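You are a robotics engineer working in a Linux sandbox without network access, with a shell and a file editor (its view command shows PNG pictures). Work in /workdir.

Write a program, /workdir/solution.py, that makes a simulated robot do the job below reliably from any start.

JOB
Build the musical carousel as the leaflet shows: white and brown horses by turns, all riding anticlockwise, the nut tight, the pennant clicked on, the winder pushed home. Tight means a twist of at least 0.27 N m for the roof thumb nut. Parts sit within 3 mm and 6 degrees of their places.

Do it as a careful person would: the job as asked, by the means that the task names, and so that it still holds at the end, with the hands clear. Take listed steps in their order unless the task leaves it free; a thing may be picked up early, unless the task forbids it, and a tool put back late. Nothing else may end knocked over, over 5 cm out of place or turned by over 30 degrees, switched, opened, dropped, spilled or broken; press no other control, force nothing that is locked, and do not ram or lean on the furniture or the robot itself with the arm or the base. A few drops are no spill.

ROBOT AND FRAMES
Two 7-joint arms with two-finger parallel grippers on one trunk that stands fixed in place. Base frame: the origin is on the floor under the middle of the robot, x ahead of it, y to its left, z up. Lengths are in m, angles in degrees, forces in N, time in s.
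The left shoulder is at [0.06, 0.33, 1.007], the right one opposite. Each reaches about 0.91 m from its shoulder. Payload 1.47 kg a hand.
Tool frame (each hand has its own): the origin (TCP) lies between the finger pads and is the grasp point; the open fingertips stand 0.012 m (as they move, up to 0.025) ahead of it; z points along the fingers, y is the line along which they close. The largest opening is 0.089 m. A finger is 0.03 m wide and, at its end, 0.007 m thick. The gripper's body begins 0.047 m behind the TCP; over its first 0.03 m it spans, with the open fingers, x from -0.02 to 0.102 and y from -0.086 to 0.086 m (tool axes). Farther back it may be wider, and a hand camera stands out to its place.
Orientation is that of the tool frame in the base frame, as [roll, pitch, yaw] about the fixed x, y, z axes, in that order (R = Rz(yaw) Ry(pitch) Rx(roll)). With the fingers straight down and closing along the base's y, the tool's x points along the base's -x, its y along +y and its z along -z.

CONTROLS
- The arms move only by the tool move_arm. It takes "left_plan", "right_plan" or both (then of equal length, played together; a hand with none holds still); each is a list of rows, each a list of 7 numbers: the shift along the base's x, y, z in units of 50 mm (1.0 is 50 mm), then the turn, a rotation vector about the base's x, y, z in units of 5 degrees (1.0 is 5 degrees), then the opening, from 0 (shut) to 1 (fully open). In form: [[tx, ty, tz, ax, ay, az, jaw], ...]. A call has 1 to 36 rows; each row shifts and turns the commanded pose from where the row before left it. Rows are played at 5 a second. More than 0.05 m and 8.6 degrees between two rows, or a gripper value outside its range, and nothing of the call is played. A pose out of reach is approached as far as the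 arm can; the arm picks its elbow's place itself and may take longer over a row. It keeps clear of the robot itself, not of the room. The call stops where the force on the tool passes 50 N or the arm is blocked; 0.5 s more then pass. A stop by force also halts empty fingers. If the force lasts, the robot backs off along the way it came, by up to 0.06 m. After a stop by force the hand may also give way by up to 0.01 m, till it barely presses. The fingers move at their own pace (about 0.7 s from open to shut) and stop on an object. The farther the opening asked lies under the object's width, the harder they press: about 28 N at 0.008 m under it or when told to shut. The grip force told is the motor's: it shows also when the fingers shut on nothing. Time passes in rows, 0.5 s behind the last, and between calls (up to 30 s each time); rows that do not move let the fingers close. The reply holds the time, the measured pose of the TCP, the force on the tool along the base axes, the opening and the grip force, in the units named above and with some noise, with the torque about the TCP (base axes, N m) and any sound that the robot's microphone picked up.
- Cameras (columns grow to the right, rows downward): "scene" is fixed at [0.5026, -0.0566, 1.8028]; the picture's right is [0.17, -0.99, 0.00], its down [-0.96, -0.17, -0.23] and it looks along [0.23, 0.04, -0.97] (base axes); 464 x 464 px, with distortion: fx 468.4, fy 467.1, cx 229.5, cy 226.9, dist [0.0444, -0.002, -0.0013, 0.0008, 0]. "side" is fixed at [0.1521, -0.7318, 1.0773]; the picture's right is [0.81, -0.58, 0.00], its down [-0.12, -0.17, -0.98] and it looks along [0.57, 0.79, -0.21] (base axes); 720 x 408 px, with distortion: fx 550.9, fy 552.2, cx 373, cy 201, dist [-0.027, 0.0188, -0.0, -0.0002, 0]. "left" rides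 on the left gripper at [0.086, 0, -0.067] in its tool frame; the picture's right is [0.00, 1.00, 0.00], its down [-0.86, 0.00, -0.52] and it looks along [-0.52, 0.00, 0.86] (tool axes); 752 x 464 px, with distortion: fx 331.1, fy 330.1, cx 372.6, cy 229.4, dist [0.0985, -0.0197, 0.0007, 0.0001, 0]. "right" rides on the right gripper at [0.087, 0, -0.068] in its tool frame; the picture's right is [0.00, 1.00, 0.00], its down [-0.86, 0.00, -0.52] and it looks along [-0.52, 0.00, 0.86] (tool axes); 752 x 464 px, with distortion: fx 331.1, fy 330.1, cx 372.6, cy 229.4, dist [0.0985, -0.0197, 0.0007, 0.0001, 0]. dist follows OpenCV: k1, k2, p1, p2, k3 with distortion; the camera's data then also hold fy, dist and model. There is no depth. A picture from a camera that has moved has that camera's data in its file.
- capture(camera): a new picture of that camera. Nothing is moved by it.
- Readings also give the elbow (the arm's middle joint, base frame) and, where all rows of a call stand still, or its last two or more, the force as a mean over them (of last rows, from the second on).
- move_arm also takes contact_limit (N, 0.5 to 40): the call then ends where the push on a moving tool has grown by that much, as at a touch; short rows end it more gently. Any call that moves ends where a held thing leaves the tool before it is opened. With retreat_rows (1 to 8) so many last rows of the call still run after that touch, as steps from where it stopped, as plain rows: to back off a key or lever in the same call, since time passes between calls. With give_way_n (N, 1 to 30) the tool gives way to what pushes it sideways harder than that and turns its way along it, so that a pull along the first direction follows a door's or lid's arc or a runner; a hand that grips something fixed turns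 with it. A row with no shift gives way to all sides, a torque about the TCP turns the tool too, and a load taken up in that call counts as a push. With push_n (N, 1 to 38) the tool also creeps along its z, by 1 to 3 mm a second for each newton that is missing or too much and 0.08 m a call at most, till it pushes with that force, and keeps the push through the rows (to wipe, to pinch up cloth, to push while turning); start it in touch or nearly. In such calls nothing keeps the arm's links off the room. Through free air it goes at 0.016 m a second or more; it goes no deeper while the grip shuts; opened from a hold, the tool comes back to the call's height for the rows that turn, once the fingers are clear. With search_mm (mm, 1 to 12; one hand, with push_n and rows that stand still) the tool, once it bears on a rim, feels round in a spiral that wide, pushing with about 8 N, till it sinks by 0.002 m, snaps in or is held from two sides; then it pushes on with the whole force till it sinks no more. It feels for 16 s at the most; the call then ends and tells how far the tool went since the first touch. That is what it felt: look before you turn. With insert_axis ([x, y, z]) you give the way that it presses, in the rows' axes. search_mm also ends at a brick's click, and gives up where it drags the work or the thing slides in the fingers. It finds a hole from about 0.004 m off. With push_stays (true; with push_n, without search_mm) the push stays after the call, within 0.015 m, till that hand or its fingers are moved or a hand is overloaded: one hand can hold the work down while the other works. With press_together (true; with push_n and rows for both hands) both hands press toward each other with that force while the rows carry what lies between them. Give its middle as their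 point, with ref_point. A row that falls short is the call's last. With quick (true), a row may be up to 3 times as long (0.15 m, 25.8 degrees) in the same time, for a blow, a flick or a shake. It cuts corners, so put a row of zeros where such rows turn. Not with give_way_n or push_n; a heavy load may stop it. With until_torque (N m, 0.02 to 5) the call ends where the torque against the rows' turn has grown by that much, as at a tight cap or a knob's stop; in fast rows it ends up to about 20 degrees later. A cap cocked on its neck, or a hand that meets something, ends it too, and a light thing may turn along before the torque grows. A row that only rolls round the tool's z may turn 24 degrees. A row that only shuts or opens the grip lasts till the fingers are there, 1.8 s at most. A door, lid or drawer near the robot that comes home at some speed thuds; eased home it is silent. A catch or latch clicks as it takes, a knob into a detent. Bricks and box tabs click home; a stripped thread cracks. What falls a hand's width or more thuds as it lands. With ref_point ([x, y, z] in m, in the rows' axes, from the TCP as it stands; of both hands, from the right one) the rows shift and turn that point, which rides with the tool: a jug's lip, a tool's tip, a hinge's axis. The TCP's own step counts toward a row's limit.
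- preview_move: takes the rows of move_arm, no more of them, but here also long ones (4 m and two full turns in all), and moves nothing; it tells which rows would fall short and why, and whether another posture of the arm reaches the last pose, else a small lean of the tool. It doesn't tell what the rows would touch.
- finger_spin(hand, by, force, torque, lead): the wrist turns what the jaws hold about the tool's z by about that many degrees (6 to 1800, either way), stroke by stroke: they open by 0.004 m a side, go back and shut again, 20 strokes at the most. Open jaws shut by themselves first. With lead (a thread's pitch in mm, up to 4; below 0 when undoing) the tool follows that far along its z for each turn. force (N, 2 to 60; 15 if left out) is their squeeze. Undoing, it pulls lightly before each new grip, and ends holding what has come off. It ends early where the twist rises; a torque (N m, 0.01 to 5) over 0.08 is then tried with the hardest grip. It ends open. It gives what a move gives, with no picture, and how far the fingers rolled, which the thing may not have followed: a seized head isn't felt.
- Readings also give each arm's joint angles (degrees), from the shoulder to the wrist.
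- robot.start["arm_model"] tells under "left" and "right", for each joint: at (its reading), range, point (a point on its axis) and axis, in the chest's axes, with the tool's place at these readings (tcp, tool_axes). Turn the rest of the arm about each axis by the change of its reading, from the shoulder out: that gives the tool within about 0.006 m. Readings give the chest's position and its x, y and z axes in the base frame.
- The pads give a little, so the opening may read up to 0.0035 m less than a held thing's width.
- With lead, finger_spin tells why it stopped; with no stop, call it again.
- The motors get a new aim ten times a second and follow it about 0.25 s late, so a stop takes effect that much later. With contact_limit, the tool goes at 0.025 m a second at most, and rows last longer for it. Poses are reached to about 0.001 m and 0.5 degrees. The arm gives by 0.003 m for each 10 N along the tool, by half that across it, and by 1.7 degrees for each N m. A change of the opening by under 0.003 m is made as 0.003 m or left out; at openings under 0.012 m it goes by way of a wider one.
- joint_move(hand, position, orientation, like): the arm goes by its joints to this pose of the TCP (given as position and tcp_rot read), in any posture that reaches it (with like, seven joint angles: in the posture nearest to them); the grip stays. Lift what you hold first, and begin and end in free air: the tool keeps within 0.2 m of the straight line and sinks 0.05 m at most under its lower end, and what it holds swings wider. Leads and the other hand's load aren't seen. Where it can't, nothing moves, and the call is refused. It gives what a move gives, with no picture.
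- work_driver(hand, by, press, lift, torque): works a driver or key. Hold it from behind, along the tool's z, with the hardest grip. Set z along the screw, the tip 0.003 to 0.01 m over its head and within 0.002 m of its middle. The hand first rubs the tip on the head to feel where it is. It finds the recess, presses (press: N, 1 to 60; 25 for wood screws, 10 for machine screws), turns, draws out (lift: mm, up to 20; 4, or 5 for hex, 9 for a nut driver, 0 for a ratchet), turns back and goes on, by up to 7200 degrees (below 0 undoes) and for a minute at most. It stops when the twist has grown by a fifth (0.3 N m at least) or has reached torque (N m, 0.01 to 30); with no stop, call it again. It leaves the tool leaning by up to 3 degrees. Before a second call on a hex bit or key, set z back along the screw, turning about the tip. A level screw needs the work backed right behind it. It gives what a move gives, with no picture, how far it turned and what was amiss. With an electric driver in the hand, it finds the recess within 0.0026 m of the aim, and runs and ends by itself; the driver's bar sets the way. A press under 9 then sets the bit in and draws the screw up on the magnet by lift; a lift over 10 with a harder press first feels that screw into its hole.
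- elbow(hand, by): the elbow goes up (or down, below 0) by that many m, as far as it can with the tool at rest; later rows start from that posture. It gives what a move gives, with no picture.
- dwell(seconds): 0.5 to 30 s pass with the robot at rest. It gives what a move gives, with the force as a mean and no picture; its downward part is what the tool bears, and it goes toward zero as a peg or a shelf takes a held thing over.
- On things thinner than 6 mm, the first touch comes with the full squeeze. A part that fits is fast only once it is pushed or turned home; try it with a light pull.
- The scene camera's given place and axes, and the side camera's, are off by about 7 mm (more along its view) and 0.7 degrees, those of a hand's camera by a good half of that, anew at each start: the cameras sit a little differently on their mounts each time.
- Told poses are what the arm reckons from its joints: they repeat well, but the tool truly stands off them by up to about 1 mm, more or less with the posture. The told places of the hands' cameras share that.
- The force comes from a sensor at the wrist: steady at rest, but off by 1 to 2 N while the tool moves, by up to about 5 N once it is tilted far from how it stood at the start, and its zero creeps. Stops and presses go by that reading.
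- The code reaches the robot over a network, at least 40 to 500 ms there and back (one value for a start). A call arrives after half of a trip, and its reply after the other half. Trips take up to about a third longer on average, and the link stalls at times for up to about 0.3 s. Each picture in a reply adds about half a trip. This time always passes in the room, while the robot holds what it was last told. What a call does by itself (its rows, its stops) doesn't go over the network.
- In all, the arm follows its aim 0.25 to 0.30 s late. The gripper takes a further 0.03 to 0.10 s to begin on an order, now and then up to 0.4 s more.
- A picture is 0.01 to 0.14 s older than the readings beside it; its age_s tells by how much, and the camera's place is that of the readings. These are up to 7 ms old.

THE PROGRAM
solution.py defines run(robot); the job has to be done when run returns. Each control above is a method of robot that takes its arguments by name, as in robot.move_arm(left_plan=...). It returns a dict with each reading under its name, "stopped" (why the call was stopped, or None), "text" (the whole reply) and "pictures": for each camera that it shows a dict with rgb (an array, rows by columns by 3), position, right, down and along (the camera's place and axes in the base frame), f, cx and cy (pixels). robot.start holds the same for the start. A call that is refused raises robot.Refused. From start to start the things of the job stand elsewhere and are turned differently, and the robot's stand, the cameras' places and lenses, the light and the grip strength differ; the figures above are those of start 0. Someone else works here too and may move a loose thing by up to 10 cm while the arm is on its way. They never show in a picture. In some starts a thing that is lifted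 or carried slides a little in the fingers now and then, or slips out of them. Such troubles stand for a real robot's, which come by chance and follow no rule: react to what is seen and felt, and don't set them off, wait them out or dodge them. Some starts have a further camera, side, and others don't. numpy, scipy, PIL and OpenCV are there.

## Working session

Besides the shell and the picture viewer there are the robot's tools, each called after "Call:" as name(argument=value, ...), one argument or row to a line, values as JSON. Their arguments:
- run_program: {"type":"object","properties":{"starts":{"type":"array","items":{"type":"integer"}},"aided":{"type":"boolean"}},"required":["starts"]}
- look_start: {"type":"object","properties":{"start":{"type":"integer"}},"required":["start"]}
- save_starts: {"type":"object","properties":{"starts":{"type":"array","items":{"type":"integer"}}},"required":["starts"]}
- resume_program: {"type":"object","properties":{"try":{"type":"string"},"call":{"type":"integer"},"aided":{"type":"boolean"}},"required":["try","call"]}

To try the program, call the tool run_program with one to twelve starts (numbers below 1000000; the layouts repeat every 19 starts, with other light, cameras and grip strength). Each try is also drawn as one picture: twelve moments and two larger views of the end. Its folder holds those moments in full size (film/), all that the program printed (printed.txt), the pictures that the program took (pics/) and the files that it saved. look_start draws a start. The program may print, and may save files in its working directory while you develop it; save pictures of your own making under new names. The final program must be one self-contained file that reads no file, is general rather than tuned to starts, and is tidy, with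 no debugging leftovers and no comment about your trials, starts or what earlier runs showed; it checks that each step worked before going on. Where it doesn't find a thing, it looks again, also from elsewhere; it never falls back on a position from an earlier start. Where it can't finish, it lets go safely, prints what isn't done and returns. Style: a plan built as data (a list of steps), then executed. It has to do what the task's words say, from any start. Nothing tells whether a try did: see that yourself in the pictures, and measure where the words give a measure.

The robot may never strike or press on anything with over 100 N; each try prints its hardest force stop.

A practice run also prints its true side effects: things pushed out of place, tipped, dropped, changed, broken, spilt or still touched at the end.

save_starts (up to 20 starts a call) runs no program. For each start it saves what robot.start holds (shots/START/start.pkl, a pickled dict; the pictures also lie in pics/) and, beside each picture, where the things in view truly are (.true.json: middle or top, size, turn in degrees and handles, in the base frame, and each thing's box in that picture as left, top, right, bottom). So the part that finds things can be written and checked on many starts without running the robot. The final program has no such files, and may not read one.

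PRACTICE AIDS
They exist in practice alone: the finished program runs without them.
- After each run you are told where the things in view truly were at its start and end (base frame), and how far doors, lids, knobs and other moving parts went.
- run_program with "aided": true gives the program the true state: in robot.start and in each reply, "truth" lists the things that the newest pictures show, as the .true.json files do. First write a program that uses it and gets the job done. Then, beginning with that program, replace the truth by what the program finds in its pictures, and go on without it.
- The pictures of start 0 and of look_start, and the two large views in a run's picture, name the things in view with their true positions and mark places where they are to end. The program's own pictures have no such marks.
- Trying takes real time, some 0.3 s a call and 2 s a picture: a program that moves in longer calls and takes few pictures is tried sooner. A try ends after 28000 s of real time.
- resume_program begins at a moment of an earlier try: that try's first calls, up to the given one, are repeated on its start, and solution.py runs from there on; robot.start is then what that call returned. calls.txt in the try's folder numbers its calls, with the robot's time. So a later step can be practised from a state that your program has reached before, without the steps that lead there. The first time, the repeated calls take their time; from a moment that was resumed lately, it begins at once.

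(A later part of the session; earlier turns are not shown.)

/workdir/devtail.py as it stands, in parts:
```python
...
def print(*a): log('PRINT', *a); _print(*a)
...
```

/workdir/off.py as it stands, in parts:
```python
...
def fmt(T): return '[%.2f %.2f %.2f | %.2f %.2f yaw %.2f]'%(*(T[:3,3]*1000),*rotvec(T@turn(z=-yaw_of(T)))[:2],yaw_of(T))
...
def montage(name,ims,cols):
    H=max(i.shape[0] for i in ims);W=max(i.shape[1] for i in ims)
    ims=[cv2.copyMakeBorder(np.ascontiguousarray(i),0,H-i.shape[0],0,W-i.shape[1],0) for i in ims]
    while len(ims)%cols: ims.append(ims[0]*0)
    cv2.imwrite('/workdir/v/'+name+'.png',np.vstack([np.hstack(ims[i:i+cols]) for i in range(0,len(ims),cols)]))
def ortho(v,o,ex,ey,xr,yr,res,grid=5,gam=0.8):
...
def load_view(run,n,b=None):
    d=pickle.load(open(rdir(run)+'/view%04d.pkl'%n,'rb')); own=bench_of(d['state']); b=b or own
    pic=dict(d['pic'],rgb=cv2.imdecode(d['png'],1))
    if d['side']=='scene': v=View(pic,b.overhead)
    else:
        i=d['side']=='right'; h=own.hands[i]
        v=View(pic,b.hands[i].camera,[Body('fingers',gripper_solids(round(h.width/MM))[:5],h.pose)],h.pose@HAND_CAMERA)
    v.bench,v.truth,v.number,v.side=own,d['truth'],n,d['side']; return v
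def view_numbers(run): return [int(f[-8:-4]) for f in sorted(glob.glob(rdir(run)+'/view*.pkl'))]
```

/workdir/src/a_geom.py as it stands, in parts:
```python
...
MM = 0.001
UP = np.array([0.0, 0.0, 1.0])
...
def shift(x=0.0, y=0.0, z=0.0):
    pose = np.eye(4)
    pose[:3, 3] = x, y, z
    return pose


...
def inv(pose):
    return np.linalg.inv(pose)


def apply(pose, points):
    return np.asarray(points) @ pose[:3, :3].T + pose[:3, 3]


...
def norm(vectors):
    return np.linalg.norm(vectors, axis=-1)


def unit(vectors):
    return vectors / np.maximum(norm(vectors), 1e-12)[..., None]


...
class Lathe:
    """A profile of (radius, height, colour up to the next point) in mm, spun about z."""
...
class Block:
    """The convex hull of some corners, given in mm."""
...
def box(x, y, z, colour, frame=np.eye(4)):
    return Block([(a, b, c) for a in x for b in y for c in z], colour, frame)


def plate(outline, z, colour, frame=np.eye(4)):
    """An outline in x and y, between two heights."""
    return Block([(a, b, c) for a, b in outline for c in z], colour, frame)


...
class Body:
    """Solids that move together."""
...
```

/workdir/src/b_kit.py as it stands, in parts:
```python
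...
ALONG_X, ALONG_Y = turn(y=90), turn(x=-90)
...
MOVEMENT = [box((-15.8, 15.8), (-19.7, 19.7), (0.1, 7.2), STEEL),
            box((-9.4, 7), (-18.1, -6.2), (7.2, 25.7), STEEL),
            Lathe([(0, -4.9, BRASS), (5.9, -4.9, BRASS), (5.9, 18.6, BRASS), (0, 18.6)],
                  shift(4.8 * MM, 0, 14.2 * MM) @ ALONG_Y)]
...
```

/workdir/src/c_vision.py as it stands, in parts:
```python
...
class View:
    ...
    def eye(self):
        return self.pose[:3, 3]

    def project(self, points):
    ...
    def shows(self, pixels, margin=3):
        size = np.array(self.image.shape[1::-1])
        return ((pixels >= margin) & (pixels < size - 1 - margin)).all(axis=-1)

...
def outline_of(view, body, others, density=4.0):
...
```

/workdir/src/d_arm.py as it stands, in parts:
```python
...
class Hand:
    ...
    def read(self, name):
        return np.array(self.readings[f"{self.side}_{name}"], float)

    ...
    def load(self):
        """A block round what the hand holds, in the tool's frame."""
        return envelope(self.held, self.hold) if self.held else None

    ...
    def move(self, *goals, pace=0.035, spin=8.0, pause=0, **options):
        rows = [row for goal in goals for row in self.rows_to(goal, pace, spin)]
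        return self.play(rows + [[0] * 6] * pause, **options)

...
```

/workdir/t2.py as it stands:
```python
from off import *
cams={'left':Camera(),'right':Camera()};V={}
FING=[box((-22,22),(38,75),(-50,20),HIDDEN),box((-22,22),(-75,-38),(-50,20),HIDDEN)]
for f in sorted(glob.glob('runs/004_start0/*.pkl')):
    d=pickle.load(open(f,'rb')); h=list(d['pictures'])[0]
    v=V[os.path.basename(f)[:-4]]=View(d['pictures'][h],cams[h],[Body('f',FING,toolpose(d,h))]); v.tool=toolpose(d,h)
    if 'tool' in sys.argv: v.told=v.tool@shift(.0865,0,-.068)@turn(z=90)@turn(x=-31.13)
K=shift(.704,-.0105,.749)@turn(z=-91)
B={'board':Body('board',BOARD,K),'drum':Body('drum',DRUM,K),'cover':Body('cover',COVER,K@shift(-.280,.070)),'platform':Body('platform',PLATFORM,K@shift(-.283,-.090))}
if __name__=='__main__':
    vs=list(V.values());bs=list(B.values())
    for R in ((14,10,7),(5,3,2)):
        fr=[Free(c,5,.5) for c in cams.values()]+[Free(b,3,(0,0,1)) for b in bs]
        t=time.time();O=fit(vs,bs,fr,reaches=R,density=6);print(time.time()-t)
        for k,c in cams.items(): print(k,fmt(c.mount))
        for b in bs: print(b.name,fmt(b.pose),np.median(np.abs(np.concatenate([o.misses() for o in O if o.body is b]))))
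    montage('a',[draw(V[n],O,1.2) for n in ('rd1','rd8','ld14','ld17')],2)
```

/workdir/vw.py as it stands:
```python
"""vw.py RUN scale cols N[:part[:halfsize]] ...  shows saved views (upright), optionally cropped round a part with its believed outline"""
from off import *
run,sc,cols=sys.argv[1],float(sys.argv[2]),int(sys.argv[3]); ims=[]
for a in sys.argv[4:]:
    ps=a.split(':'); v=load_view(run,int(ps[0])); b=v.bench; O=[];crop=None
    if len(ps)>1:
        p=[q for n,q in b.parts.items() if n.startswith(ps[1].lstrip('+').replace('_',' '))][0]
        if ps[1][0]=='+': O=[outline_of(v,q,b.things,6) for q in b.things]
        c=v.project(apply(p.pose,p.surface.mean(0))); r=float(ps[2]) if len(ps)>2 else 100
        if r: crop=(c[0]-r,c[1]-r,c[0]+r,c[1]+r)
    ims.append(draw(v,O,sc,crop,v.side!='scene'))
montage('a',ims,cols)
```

View /workdir/v/a.png

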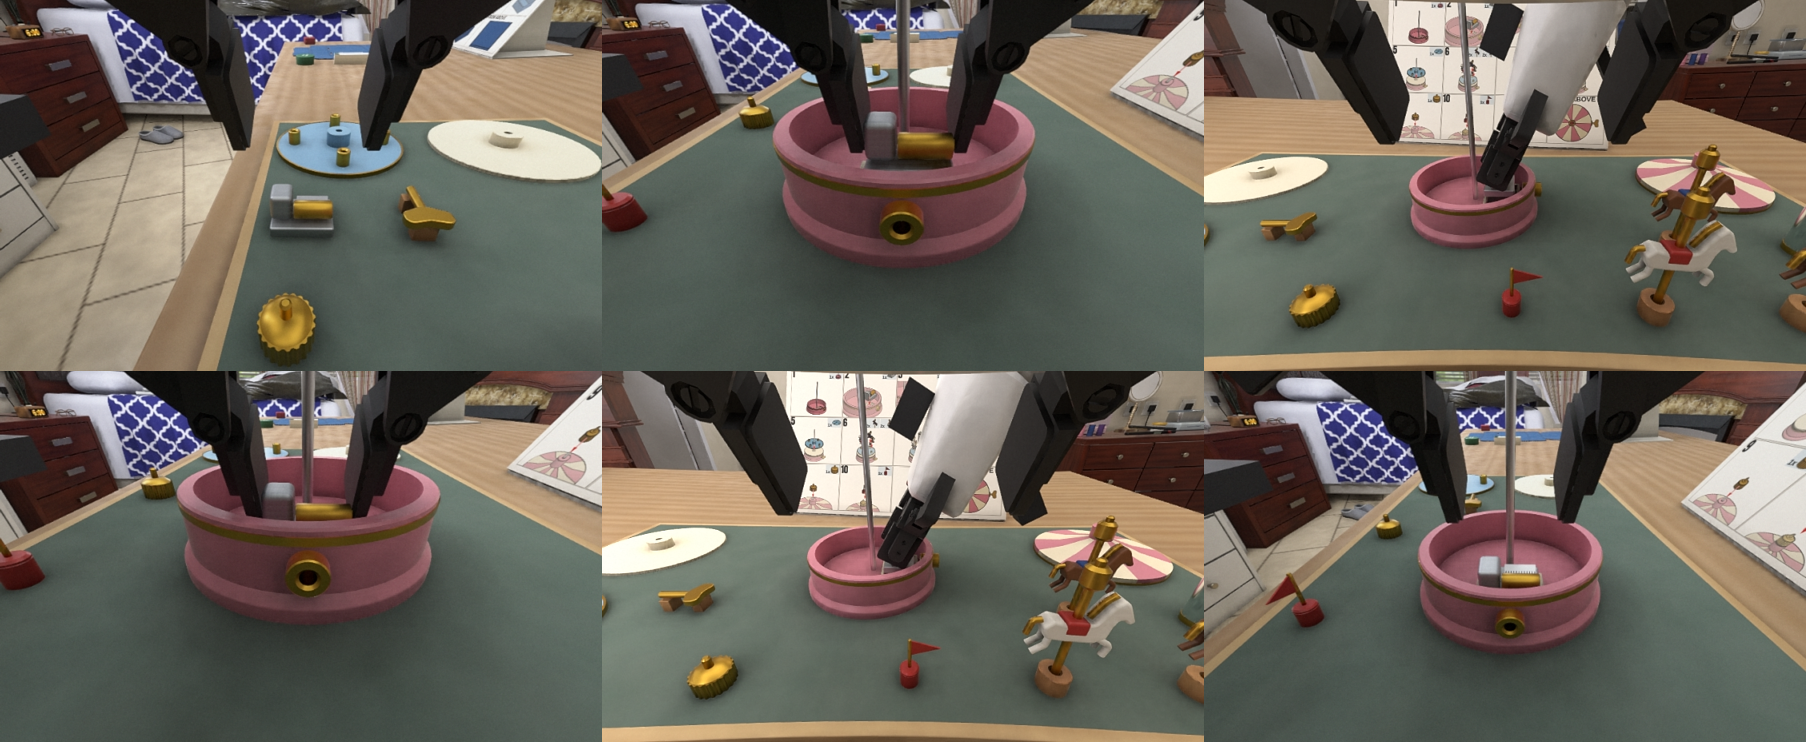

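```bash
cd /workdir; grep -o "STOP.*" runs/007_start0/log.txt; python - <<'E'
from off import *
for n in view_numbers(7)[11:]:
    v=load_view(7,n); T=v.truth
    T=T if isinstance(T,list) else T.get('things',T)
    print(n,[(x['name'][:9],x['centre'],x['yaw'],x['tilt'],x['foot_top_z']) for x in T if x['name'] in('music movement','carousel drum')], fmt(v.bench.parts['movement'].pose))
E
python vw.py 7 3 3 27:+move:70 35:+move:100 46:+move:90 27:move:70 35:move:100 43:move:100
```

```text
STOP stopped in row 4 (right hand): the force on the tool changed by as much as was asked; the commanded pose now lies on the row's line, as far along as the tool got
27 [('carousel ', [0.704, -0.012, 0.854], -91.0, 0, [0.749, 0.96]), ('music mov', [0.582, 0.157, 0.762], -91.0, 0, [0.749, 0.775])] [581.93 156.04 749.04 | 0.00 0.00 yaw -90.64]
35 [('carousel ', [0.704, -0.012, 0.854], -91.0, 0, [0.749, 0.96]), ('music mov', [0.707, -0.038, 0.786], -92.0, 0, [0.772, 0.799])] [707.00 -38.48 772.49 | 0.00 0.27 yaw -90.85]
38 [('carousel ', [0.704, -0.012, 0.854], -91.0, 0, [0.749, 0.96]), ('music mov', [0.707, -0.038, 0.786], -92.0, 0, [0.773, 0.799])] [707.00 -38.48 772.49 | 0.00 0.27 yaw -90.85]
42 [('carousel ', [0.705, -0.012, 0.854], -91.0, 0, [0.749, 0.96]), ('music mov', [0.704, -0.04, 0.78], -92.0, 3, [0.766, 0.794])] [704.11 -40.75 766.91 | -0.06 0.02 yaw -91.00]
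43 [('carousel ', [0.705, -0.012, 0.854], -91.0, 0, [0.749, 0.96]), ('music mov', [0.704, -0.04, 0.78], -92.0, 3, [0.766, 0.794])] [704.11 -40.75 766.91 | -0.06 0.02 yaw -91.00]
46 [('carousel ', [0.705, -0.012, 0.854], -91.0, 0, [0.749, 0.96]), ('music mov', [0.704, -0.042, 0.777], -92.0, 13, [0.761, 0.794])] [704.11 -40.75 766.91 | -0.06 0.02 yaw -91.00]
```

View /workdir/v/a.png

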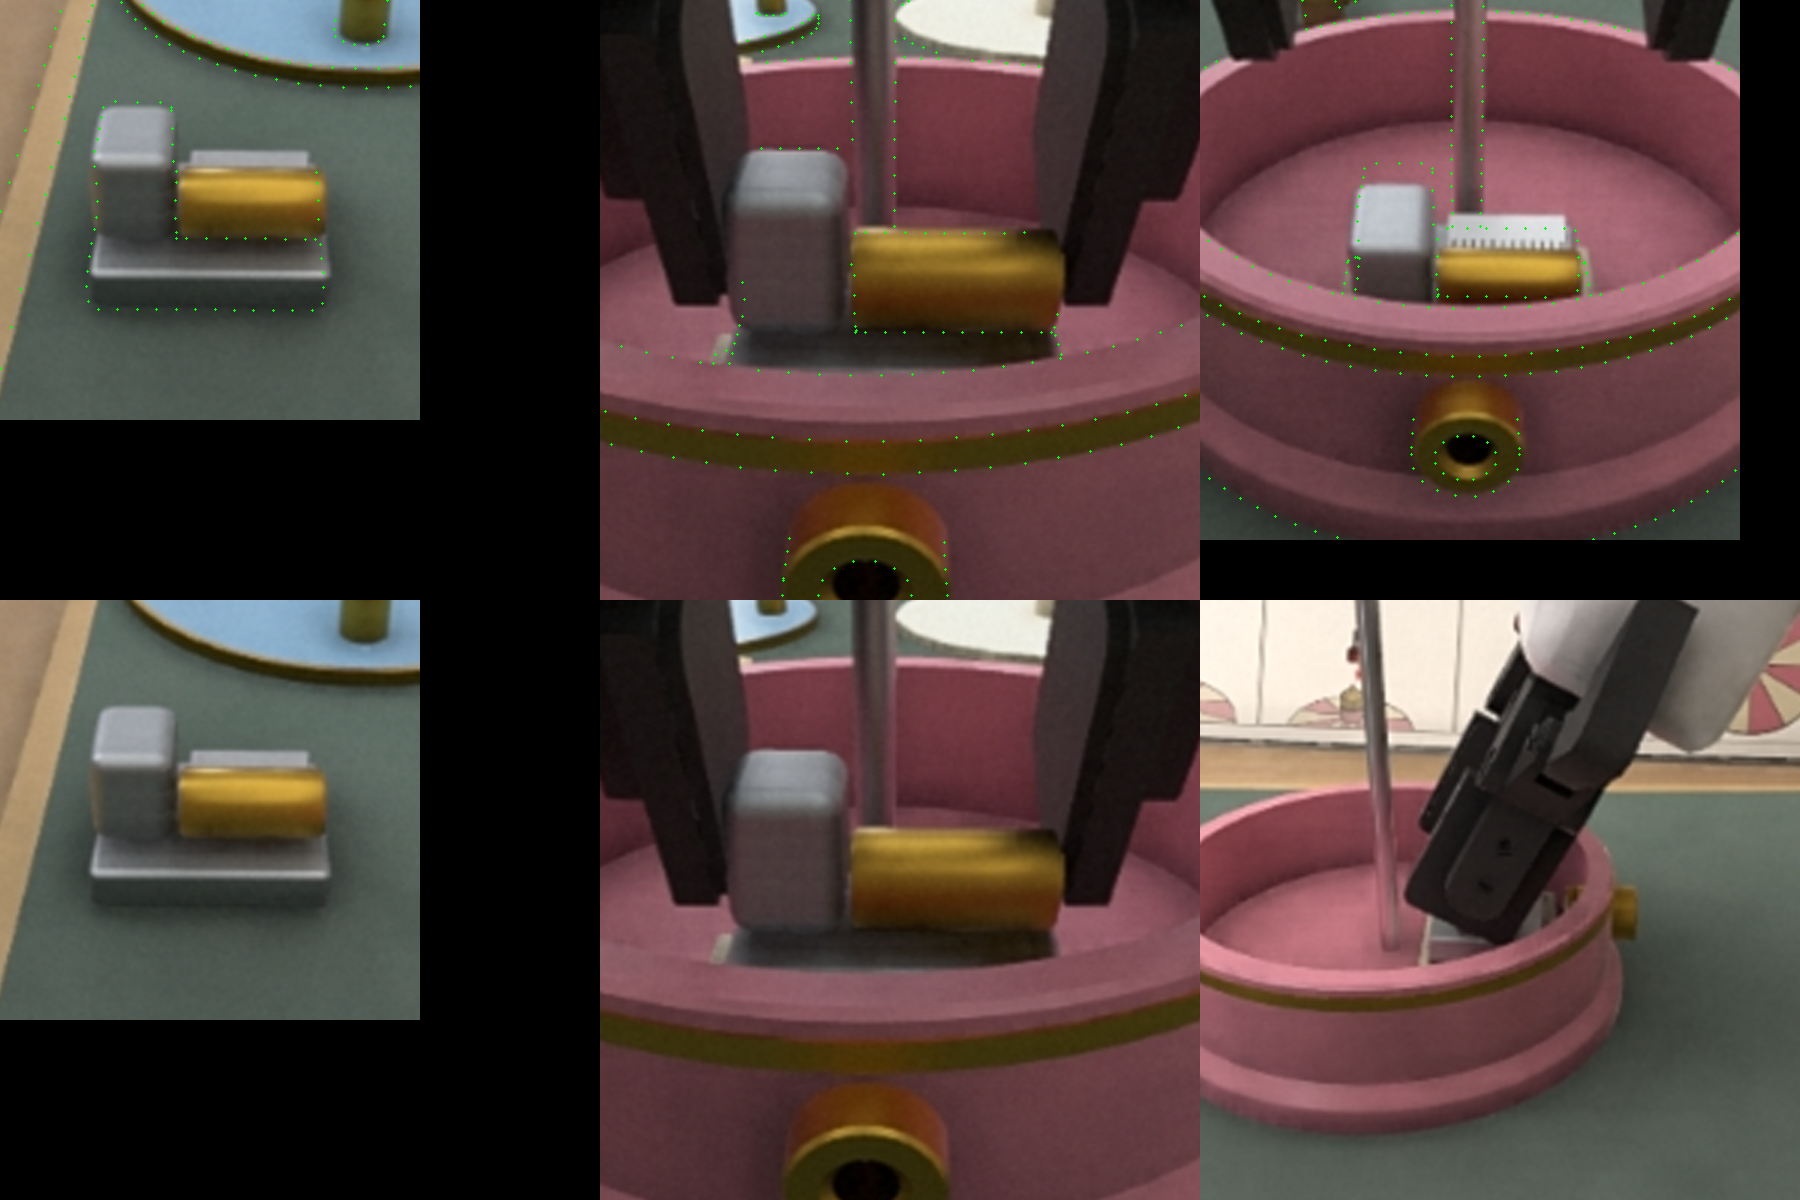

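```bash
cd /workdir
cat dims.py; head -c 1200 dims_src.py
```

```text
from t2 import *
import re
from scipy.spatial import cKDTree
src=open('dims_src.py').read(); P={k:float(v) for k,v in re.findall(r'<(\w+)=([-\d.]+)>',src)}; P0=dict(P)
defs={m.group(1):m.group(2) for m in re.finditer(r'^(\w+) = (.*?)(?=^\w+ =|\Z)',src,re.S|re.M)}
def build(n,P): return eval(re.sub(r'<(\w+)(=[-\d.]+)?>',lambda m:'(%r)'%float(P[m.group(1)]),defs[n]))
cams['left'].mount=shift(-.0023,.0007,-.0093)@turn(-.4,.1,.3); cams['right'].mount=shift(.0003,-.0015,-.0085)@turn(.1,.25,-.13)
K=shift(.7048,-.0112,.749)@turn(z=-91.05)
L=[('BOARD',0,0),('DRUM',0,0),('COVER',-280,70),('PLATFORM',-284,-90),('ROOF',275,60),('COLUMN',285,-65),('NUT',-90,-130),('PENNANT',40.5,-130),('MOVEMENT',-165,-125),('WINDER',-165,-50),('REST',-165,-50)]
HP=[(136,-130),(226,-130),(316,-130),(181,-65)]
L+=[('HOLDER',*p) for p in HP]+[('HORSE',*p) for p in HP]
bs=[Body(n,build(n,P),K@shift(x*MM,y*MM,.015*(n=='WINDER'))@turn(y=2.5*(n=='HORSE'))) for n,x,y in L]
vs=list(V.values())
def lens(c,d):
    for v in vs:
        if v.camera is c: v.focal=v.focal+d[0]+np.array([0,d[4]]); v.middle=v.middle+d[1:3]; v.dist=v.dist+[d[3]/100,0,0,0,0]
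LE={c:np.zeros(5) for c in cams.values()}
fr=[Free(c,5,.5) for c in cams.values()]+[Free(b,(3,3,1 if b.name=='WINDER' else 0),(2,2,2) if b.name=='HORSE' else (0,0,1)) for b in bs]
if 'jit' in sys.argv: fr+=[Free(v,.3,.06) for v in vs]
names=list(P); ix={k:i for i,k in enumerate(names)}; n0=6*len(fr); N=n0+10+len(P)
for it,reach in enumerate((5,4,3,3,2,2,2,2)):
    A=np.zeros((N,N));g=np.zeros(N);O=[]
    pert={n:{k:build(n,{**P,k:P[k]+1e-3}) for k in set(re.findall(r'<(\w+)',defs[n]))} for n in defs} if it>0 else {n:{} for n in defs}
    for v in vs:
        for b in bs:
            if b.name not in('BOARD','DRUM','COVER','PLATFORM','ROOF') and norm(b.pose[:3,3]-v.eye)>0.27: continue
            o=outline_of(v,b,bs,4.)
            if len(o.points)<5: continue
            match_edges(o,reach);O.append(o)
            pl=apply(b.pose,o.points);px=v.project(pl)
            gr=((v.project(pl[:,None]+1e-5*np.eye(3))-px[:,None])*o.normals[:,None]).sum(2)/1e-5
            J=np.zeros((len(pl),N)); J[:,:n0]=np.hstack([f.effect(o,pl,gr) for f in fr])
            ci=list(cams.values()).index(v.camera)
            for k in range(5):
                e=np.eye(5)[k]*.01; lens(v.camera,e); J[:,n0+5*ci+k]=((v.project(pl)-px)*o.normals).sum(1)/.01; lens(v.camera,-e)
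            eye=apply(inv(b.pose),v.eye); gl=gr@b.pose[:3,:3]
            for k,S in pert[b.name].items():
                pts=[e[0] for s,s0 in zip(S,b.solids) if (not np.array_equal(s.corners,s0.corners) if isinstance(s,Block) else not(np.array_equal(s.r,s0.r) and np.array_equal(s.z,s0.z) and np.array_equal(s.frame,s0.frame))) for e in s.edges(eye,4*norm(eye-s0.centre)/v.focal[0])]
                pts=np.concatenate(pts); d,j=cKDTree(pts).query(o.points)
                J[:,n0+10+ix[k]]=(d<5e-6)*((pts[j]-o.points)*gl).sum(1)/1e-3
            m=o.misses();w=o.weights/(1+(m/(.4*reach))**2)**2
            A+=J.T@(J*w[:,None]);g+=J.T@(w*m)
    pr=np.r_[np.ones(n0),np.full(10,.1 if 'lens' in sys.argv else 1e9),np.full(len(P),4.)]
    cur=np.r_[np.concatenate([f.change for f in fr]),*LE.values(),[P[k]-P0[k] for k in names]]
    st=np.linalg.solve(A+np.diag(pr),g-pr*cur)*1.3
    print(it,np.median(np.abs(np.concatenate([o.misses() for o in O]))))
    for i,f in enumerate(fr): f.move(st[6*i:6*i+6])
    for i,c in enumerate(cams.values()): LE[c]+=st[n0+5*i:n0+5*i+5]; lens(c,st[n0+5*i:n0+5*i+5])
    for k in names: P[k]+=st[n0+10+ix[k]]
    for b in bs: b.solids=build(b.name,P)
for k,c in cams.items(): print(k,fmt(c.mount),LE[c])
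if 'v' in sys.argv:
    print(fmt(bs[0].pose))
    for b in bs[1:]: print(b.name,fmt(inv(bs[0].pose)@b.pose))
    print(' '.join('%s=%.1f'%kv for kv in P.items()))
    print('jit',np.std([np.r_[v.jitter[:3,3]*1000,rotvec(v.jitter)] for v in vs],axis=0))
    montage('a',[draw(V[n],O,1.2) for n in ('rd1','rh0','ld7','ld9')],2)
if 'v' in sys.argv:
    pickle.dump(([(b.name,b.pose) for b in bs],{k:c.mount for k,c in cams.items()}),open('fit004.pkl','wb'))
BOARD = [box((-<bi=352>, <bi>), (-<bj=157>, <bj>), (-7, 0), FELT),
         box((-360, 360), (-165, 165), (-7, -0.05), WOOD)]
DRUM = [Lathe([(<d0=69>, 0.3, PINK), (<d0>, <d1=6>, PINK), (<d2=65>, <d3=10>, PINK), (<d2>, <d4=34>, BRASS), (<d5=65.3>, <d6=37.3>, PINK), (<d7=64.7>, <d8=40>, PINK),
               (<d9=58>, <d8>, PINK), (<d9>, <d10=10>, PINK), (<d11=3>, <d10>, STEEL), (<d11>, 209.5, STEEL), (1.5, 211, STEEL), (0, 211)]),
        Lathe([(0, <u0=52>, BRASS), (<u1=8>, <u0>, BRASS), (<u1>, <u2=72>, BRASS), (<u3=4.3>, <u2>, HOLE), (0, <u2>)], shift(0,<uy=0>*MM,<uz=24>*MM) @ ALONG_X),
        box((<f0=11>, <f1=13.5>), (-<f2=23>, <f2>), (<d10>, <fz=16>), CREAM), box((<f3=46.5>, <f4=49>), (-<f2>, <f2>), (<d10>, <fz>), CREAM),
        box((<f0>, <f4>), (<f5=20.5>, <f2>), (<d10>, <fz>), CREAM), box((<f0>, <f4>), (-<f2>, -<f5>), (<d10>, <fz>), CREAM)]
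COVER = [Lathe([(0, 0.1, CREAM), (<c0=66>, 0.1, CREAM), (<c0>, <c1=3>, CREAM), (<c2=11>, <c1>, CREAM), (<c2>, <c3=15>, CREAM), (<c4=3.3>, <c3>, HOLE), (0, <c3>)])]
PLATFORM = [Lathe([(0, 0.1, BLUE), (<p0=63>, 0.1, BRASS), (<p0>, <p1=4>, BRASS), (<p2=61.5>, <p1>, BLUE), (<p3=11>, <p1>, BLUE), (<p3>, <p4=18>, BLUE), (<p5=3.3>, <p4>, HOLE)
```

```bash
cd /workdir; cat > t7.py <<'E'
import sys; sys.argv.append('tool')
from t2 import *
P,M=pickle.load(open('fit004.pkl','rb'))
for k in cams: cams[k].mount=M[k]
T=dict(P)['MOVEMENT']; m=Body('m',MOVEMENT,T)
vs=sorted(V.items(),key=lambda kv:norm(kv[1].eye-T[:3,3])-kv[1].shows(kv[1].project(T[:3,3]),40))[:6]
ims=[]
for n,v in vs:
    c=apply(T,[0,0,.012]); d=unit(c-v.eye); ex=unit(np.cross(d,UP)); ey=np.cross(ex,d)
    im=ortho(v,c,ex,ey,(-30,30),(-26,26),0.1,100)
    o=outline_of(v,m,[],3); q=apply(T,o.points)-v.eye; q=v.eye+q*(norm(c-v.eye)/(q@d))[:,None]-c
    for a,b_ in zip(q@ex,q@ey): cv2.circle(im,(int(round(a*1e4+300)),int(round(260-b_*1e4))),1,(0,255,0),-1)
    ims.append(im); print(n,apply(inv(T),v.eye))
montage('a',ims,3)
E
python t7.py
```

```text
ld12 [-0.12  0.    0.07]
ld9 [ 0.1  -0.08  0.07]
ld11 [-0.05  0.02  0.15]
ld7 [0.02 0.04 0.18]
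ld13 [-0.13  0.13  0.06]
ld10 [0.06 0.1  0.15]
```

View /workdir/v/a.png

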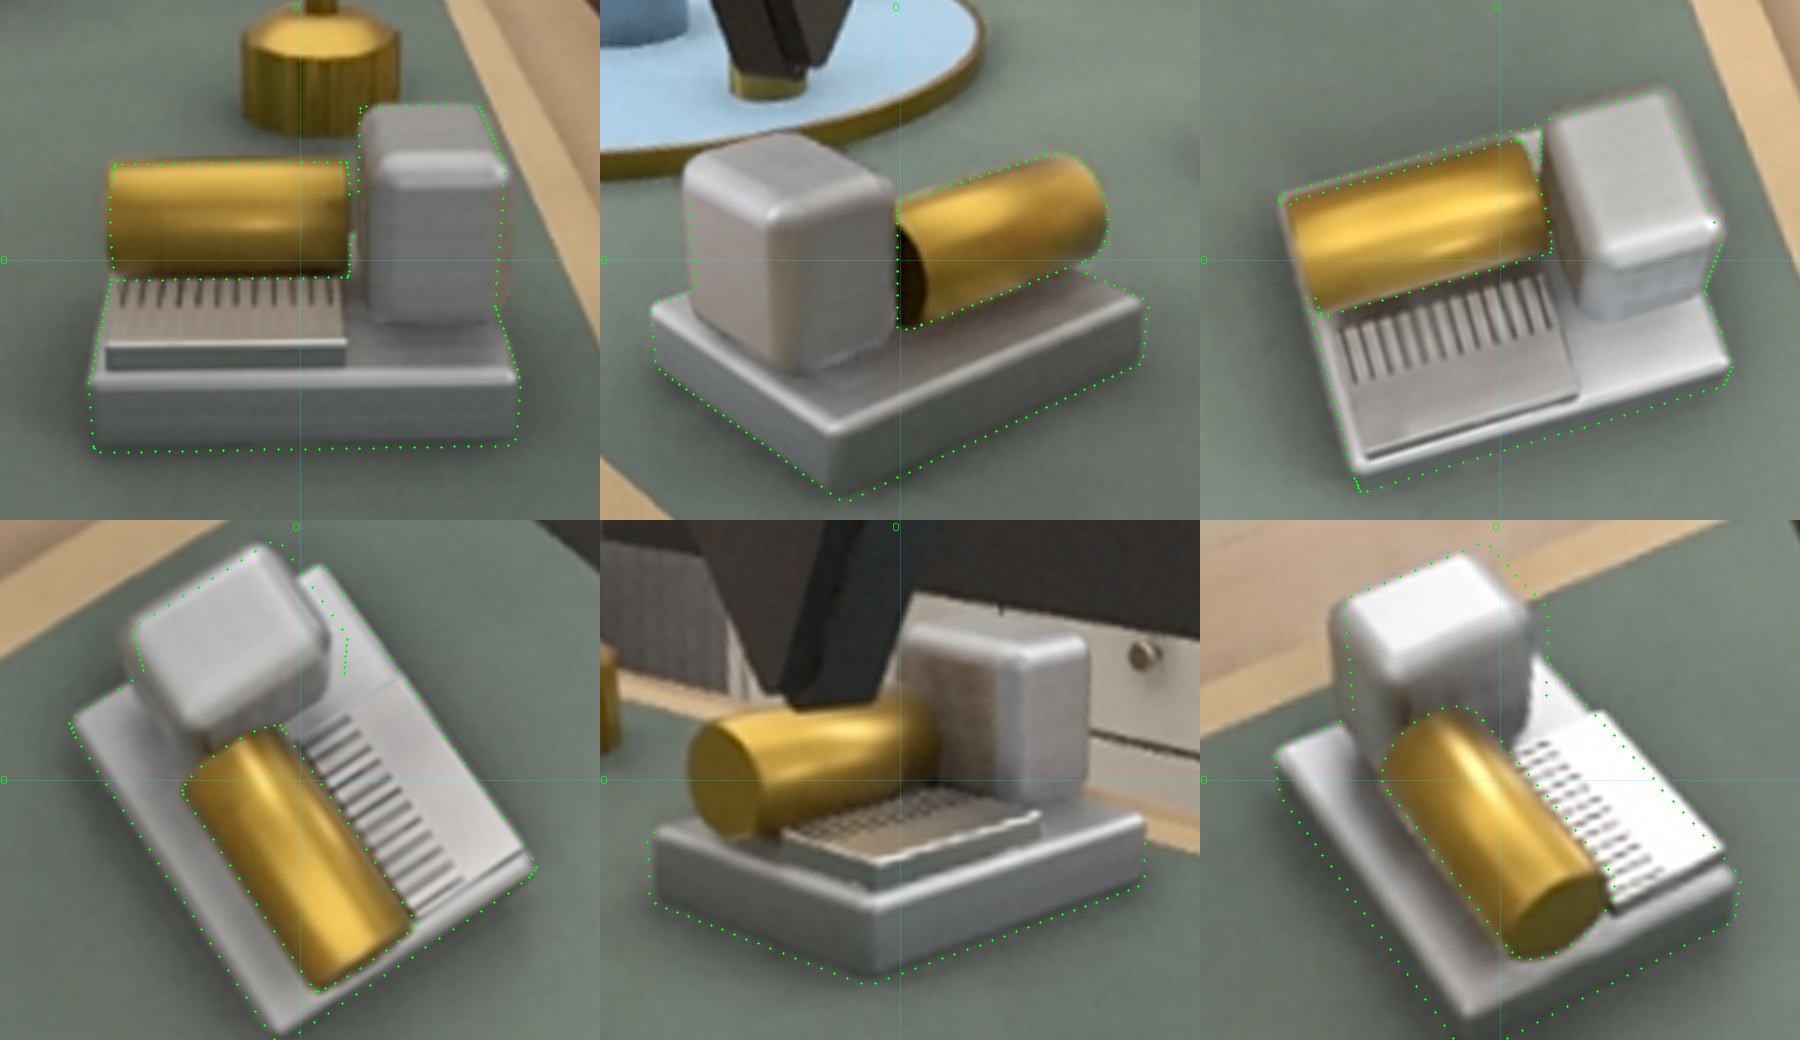

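```bash
cd /workdir; python - <<'E'
import re
s=open('src/a_geom.py').read()
s=s.replace('''def plate(outline''','''def bevelled(x, y, z, bevel, colour):
    corners = np.array(list(product(x, y, z)), float)
    inward = bevel * np.sign(corners.mean(axis=0) - corners)
    return Block(np.concatenate([corners + inward * face for face in 1 - np.eye(3)]), colour)


def plate(outline''')
open('src/a_geom.py','w').write(s)
s=open('dims_src.py').read()
s=re.sub(r'^MOVEMENT = .*?(?=^\w+ =)','''MOVEMENT = [bevelled((-<ma=15.9>, <ma>), (-<mb=19.9>, <mb>), (0.3, <mc=7.8>), <md=0.6>, STEEL),
 bevelled((<me=-8.5>, <mf=8.5>), (<mg=-19.5>, <mh=-5.5>), (6, <mi=25.8>), <mj=1.6>, STEEL),
 box((<mk=-15>, -1), (<ml=-4>, <mm=18>), (7, <mn=10>), STEEL),
 Lathe([(0, <mo=-5>, BRASS), (<mp=6>, <mo>, BRASS), (<mp>, <mq=19>, BRASS), (0, <mq>)], shift(<mr=5> * MM, 0, <ms=14.5> * MM) @ ALONG_Y)]
''',s,flags=re.S|re.M)
open('dims_src.py','w').write(s)
E
python dims.py tool v jit | tail -20 | cut -c1-1800
```

```text
DRUM [-0.04 -0.06 0.00 | 0.00 0.00 yaw 0.10]
COVER [-280.38 70.04 0.00 | 0.00 0.00 yaw 0.04]
PLATFORM [-283.37 -90.22 0.00 | 0.00 0.00 yaw -0.01]
ROOF [275.36 59.97 0.00 | 0.00 0.00 yaw 0.04]
COLUMN [284.81 -65.14 0.00 | 0.00 0.00 yaw 0.04]
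NUT [-90.06 -130.33 0.00 | 0.00 0.00 yaw 0.04]
PENNANT [39.97 -130.25 0.00 | 0.00 0.00 yaw 0.01]
MOVEMENT [-165.29 -125.42 0.00 | 0.00 0.00 yaw 0.10]
WINDER [-164.26 -50.17 14.96 | 0.00 0.00 yaw -0.04]
REST [-165.76 -50.17 0.00 | 0.00 0.00 yaw 0.04]
HOLDER [135.02 -130.14 0.00 | 0.00 0.00 yaw 0.04]
HOLDER [225.21 -130.30 0.00 | 0.00 0.00 yaw 0.04]
HOLDER [315.34 -130.36 0.00 | 0.00 0.00 yaw 0.04]
HOLDER [180.14 -65.04 0.00 | 0.00 0.00 yaw 0.04]
HORSE [134.94 -130.30 0.05 | -1.76 2.80 yaw 0.02]
HORSE [225.16 -130.23 0.04 | -1.79 2.74 yaw 0.41]
HORSE [315.38 -130.19 0.03 | -1.66 2.79 yaw 0.68]
HORSE [180.06 -65.05 0.05 | -1.57 2.87 yaw 0.42]
bi=352.4 bj=157.3 d0=69.1 d1=6.5 d2=65.6 d3=10.1 d4=33.6 d5=65.6 d6=37.3 d7=64.5 d8=40.0 d9=57.9 d10=11.8 d11=3.0 u0=52.0 u1=8.0 u2=71.7 u3=3.6 uy=-0.1 uz=24.2 f0=10.8 f1=13.1 f2=23.4 fz=18.8 f3=46.8 f4=49.3 f5=20.9 c0=65.9 c1=3.9 c2=11.7 c3=14.9 c4=3.3 p0=63.7 p1=4.2 p2=61.9 p3=11.6 p4=17.8 p5=3.3 s0=5.9 s1=17.5 s2=3.5 s3=2.8 s4=16.5 sr=45.1 r0=68.3 r1=2.7 r2=8.0 r3=11.8 r4=24.7 r5=40.0 r6=3.2 k0=13.3 k1=5.4 k2=12.3 k3=80.1 k4=85.3 k5=12.3 k6=86.3 k7=3.3 n0=11.9 n1=12.5 n2=2.5 n3=16.1 n4=22.9 n5=24.1 e0=6.3 e1=13.0 e2=14.3 e3=37.5 e4=25.0 e5=36.9 e6=19.7 e7=31.0 ma=15.5 mb=19.6 mc=7.9 md=0.6 me=-8.8 mf=8.8 mg=-19.4 mh=-6.1 mi=25.6 mj=1.6 mk=-15.1 ml=-4.0 mm=18.1 mn=10.4 mo=-4.7 mp=5.9 mq=18.9 mr=5.0 ms=14.3 w0=-18.9 w1=3.0 w2=3.3 w3=9.1 w4=13.1 w5=12.0 w6=16.3 w7=18.8 w8=16.6 w9=2.7 h0=9.3 h1=13.8 t0=-16.4 t1=-8.7 t2=5.8 t3=12.0 t4=7.0 t5=15.0 t6=5.1 o0=2.4 o1=77.8 o2=5.9 o3=79.8 o4=89.9 o5=93.0 o6=95.1 a0=-15.9 a1=56.5 a2=-19.2 a3=-16.7 a4=43.7 a5=43.0 a6=16.5 a7=56.0 a8=5.4 b0=6.6 b1=16.6 b2=19.9 b3=16.6 b4=73.4 b5=5.4 g0=20.6 g1=71.4 g2=26.5 g3=58.3 g4=61.9 i0=7.1 i1=6.1 i2=48.9 i3=57.2 j0=4.1 j1=14.1 j2=75.0 l0=-25.8 l1=53.9 l2=-23.2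 l3=-25.9 l4=-27.3 l5=42.9 l6=-24.2 q0=2.2 q1=4.8 q2=22.4 q3=19.5 q4=21.3 q5=31.7 q6=18.3 q7=-14.0 q8=-17.3 q9=-23.3 q10=30.8
jit [0.15 0.14 0.17 0.03 0.02 0.03]
```

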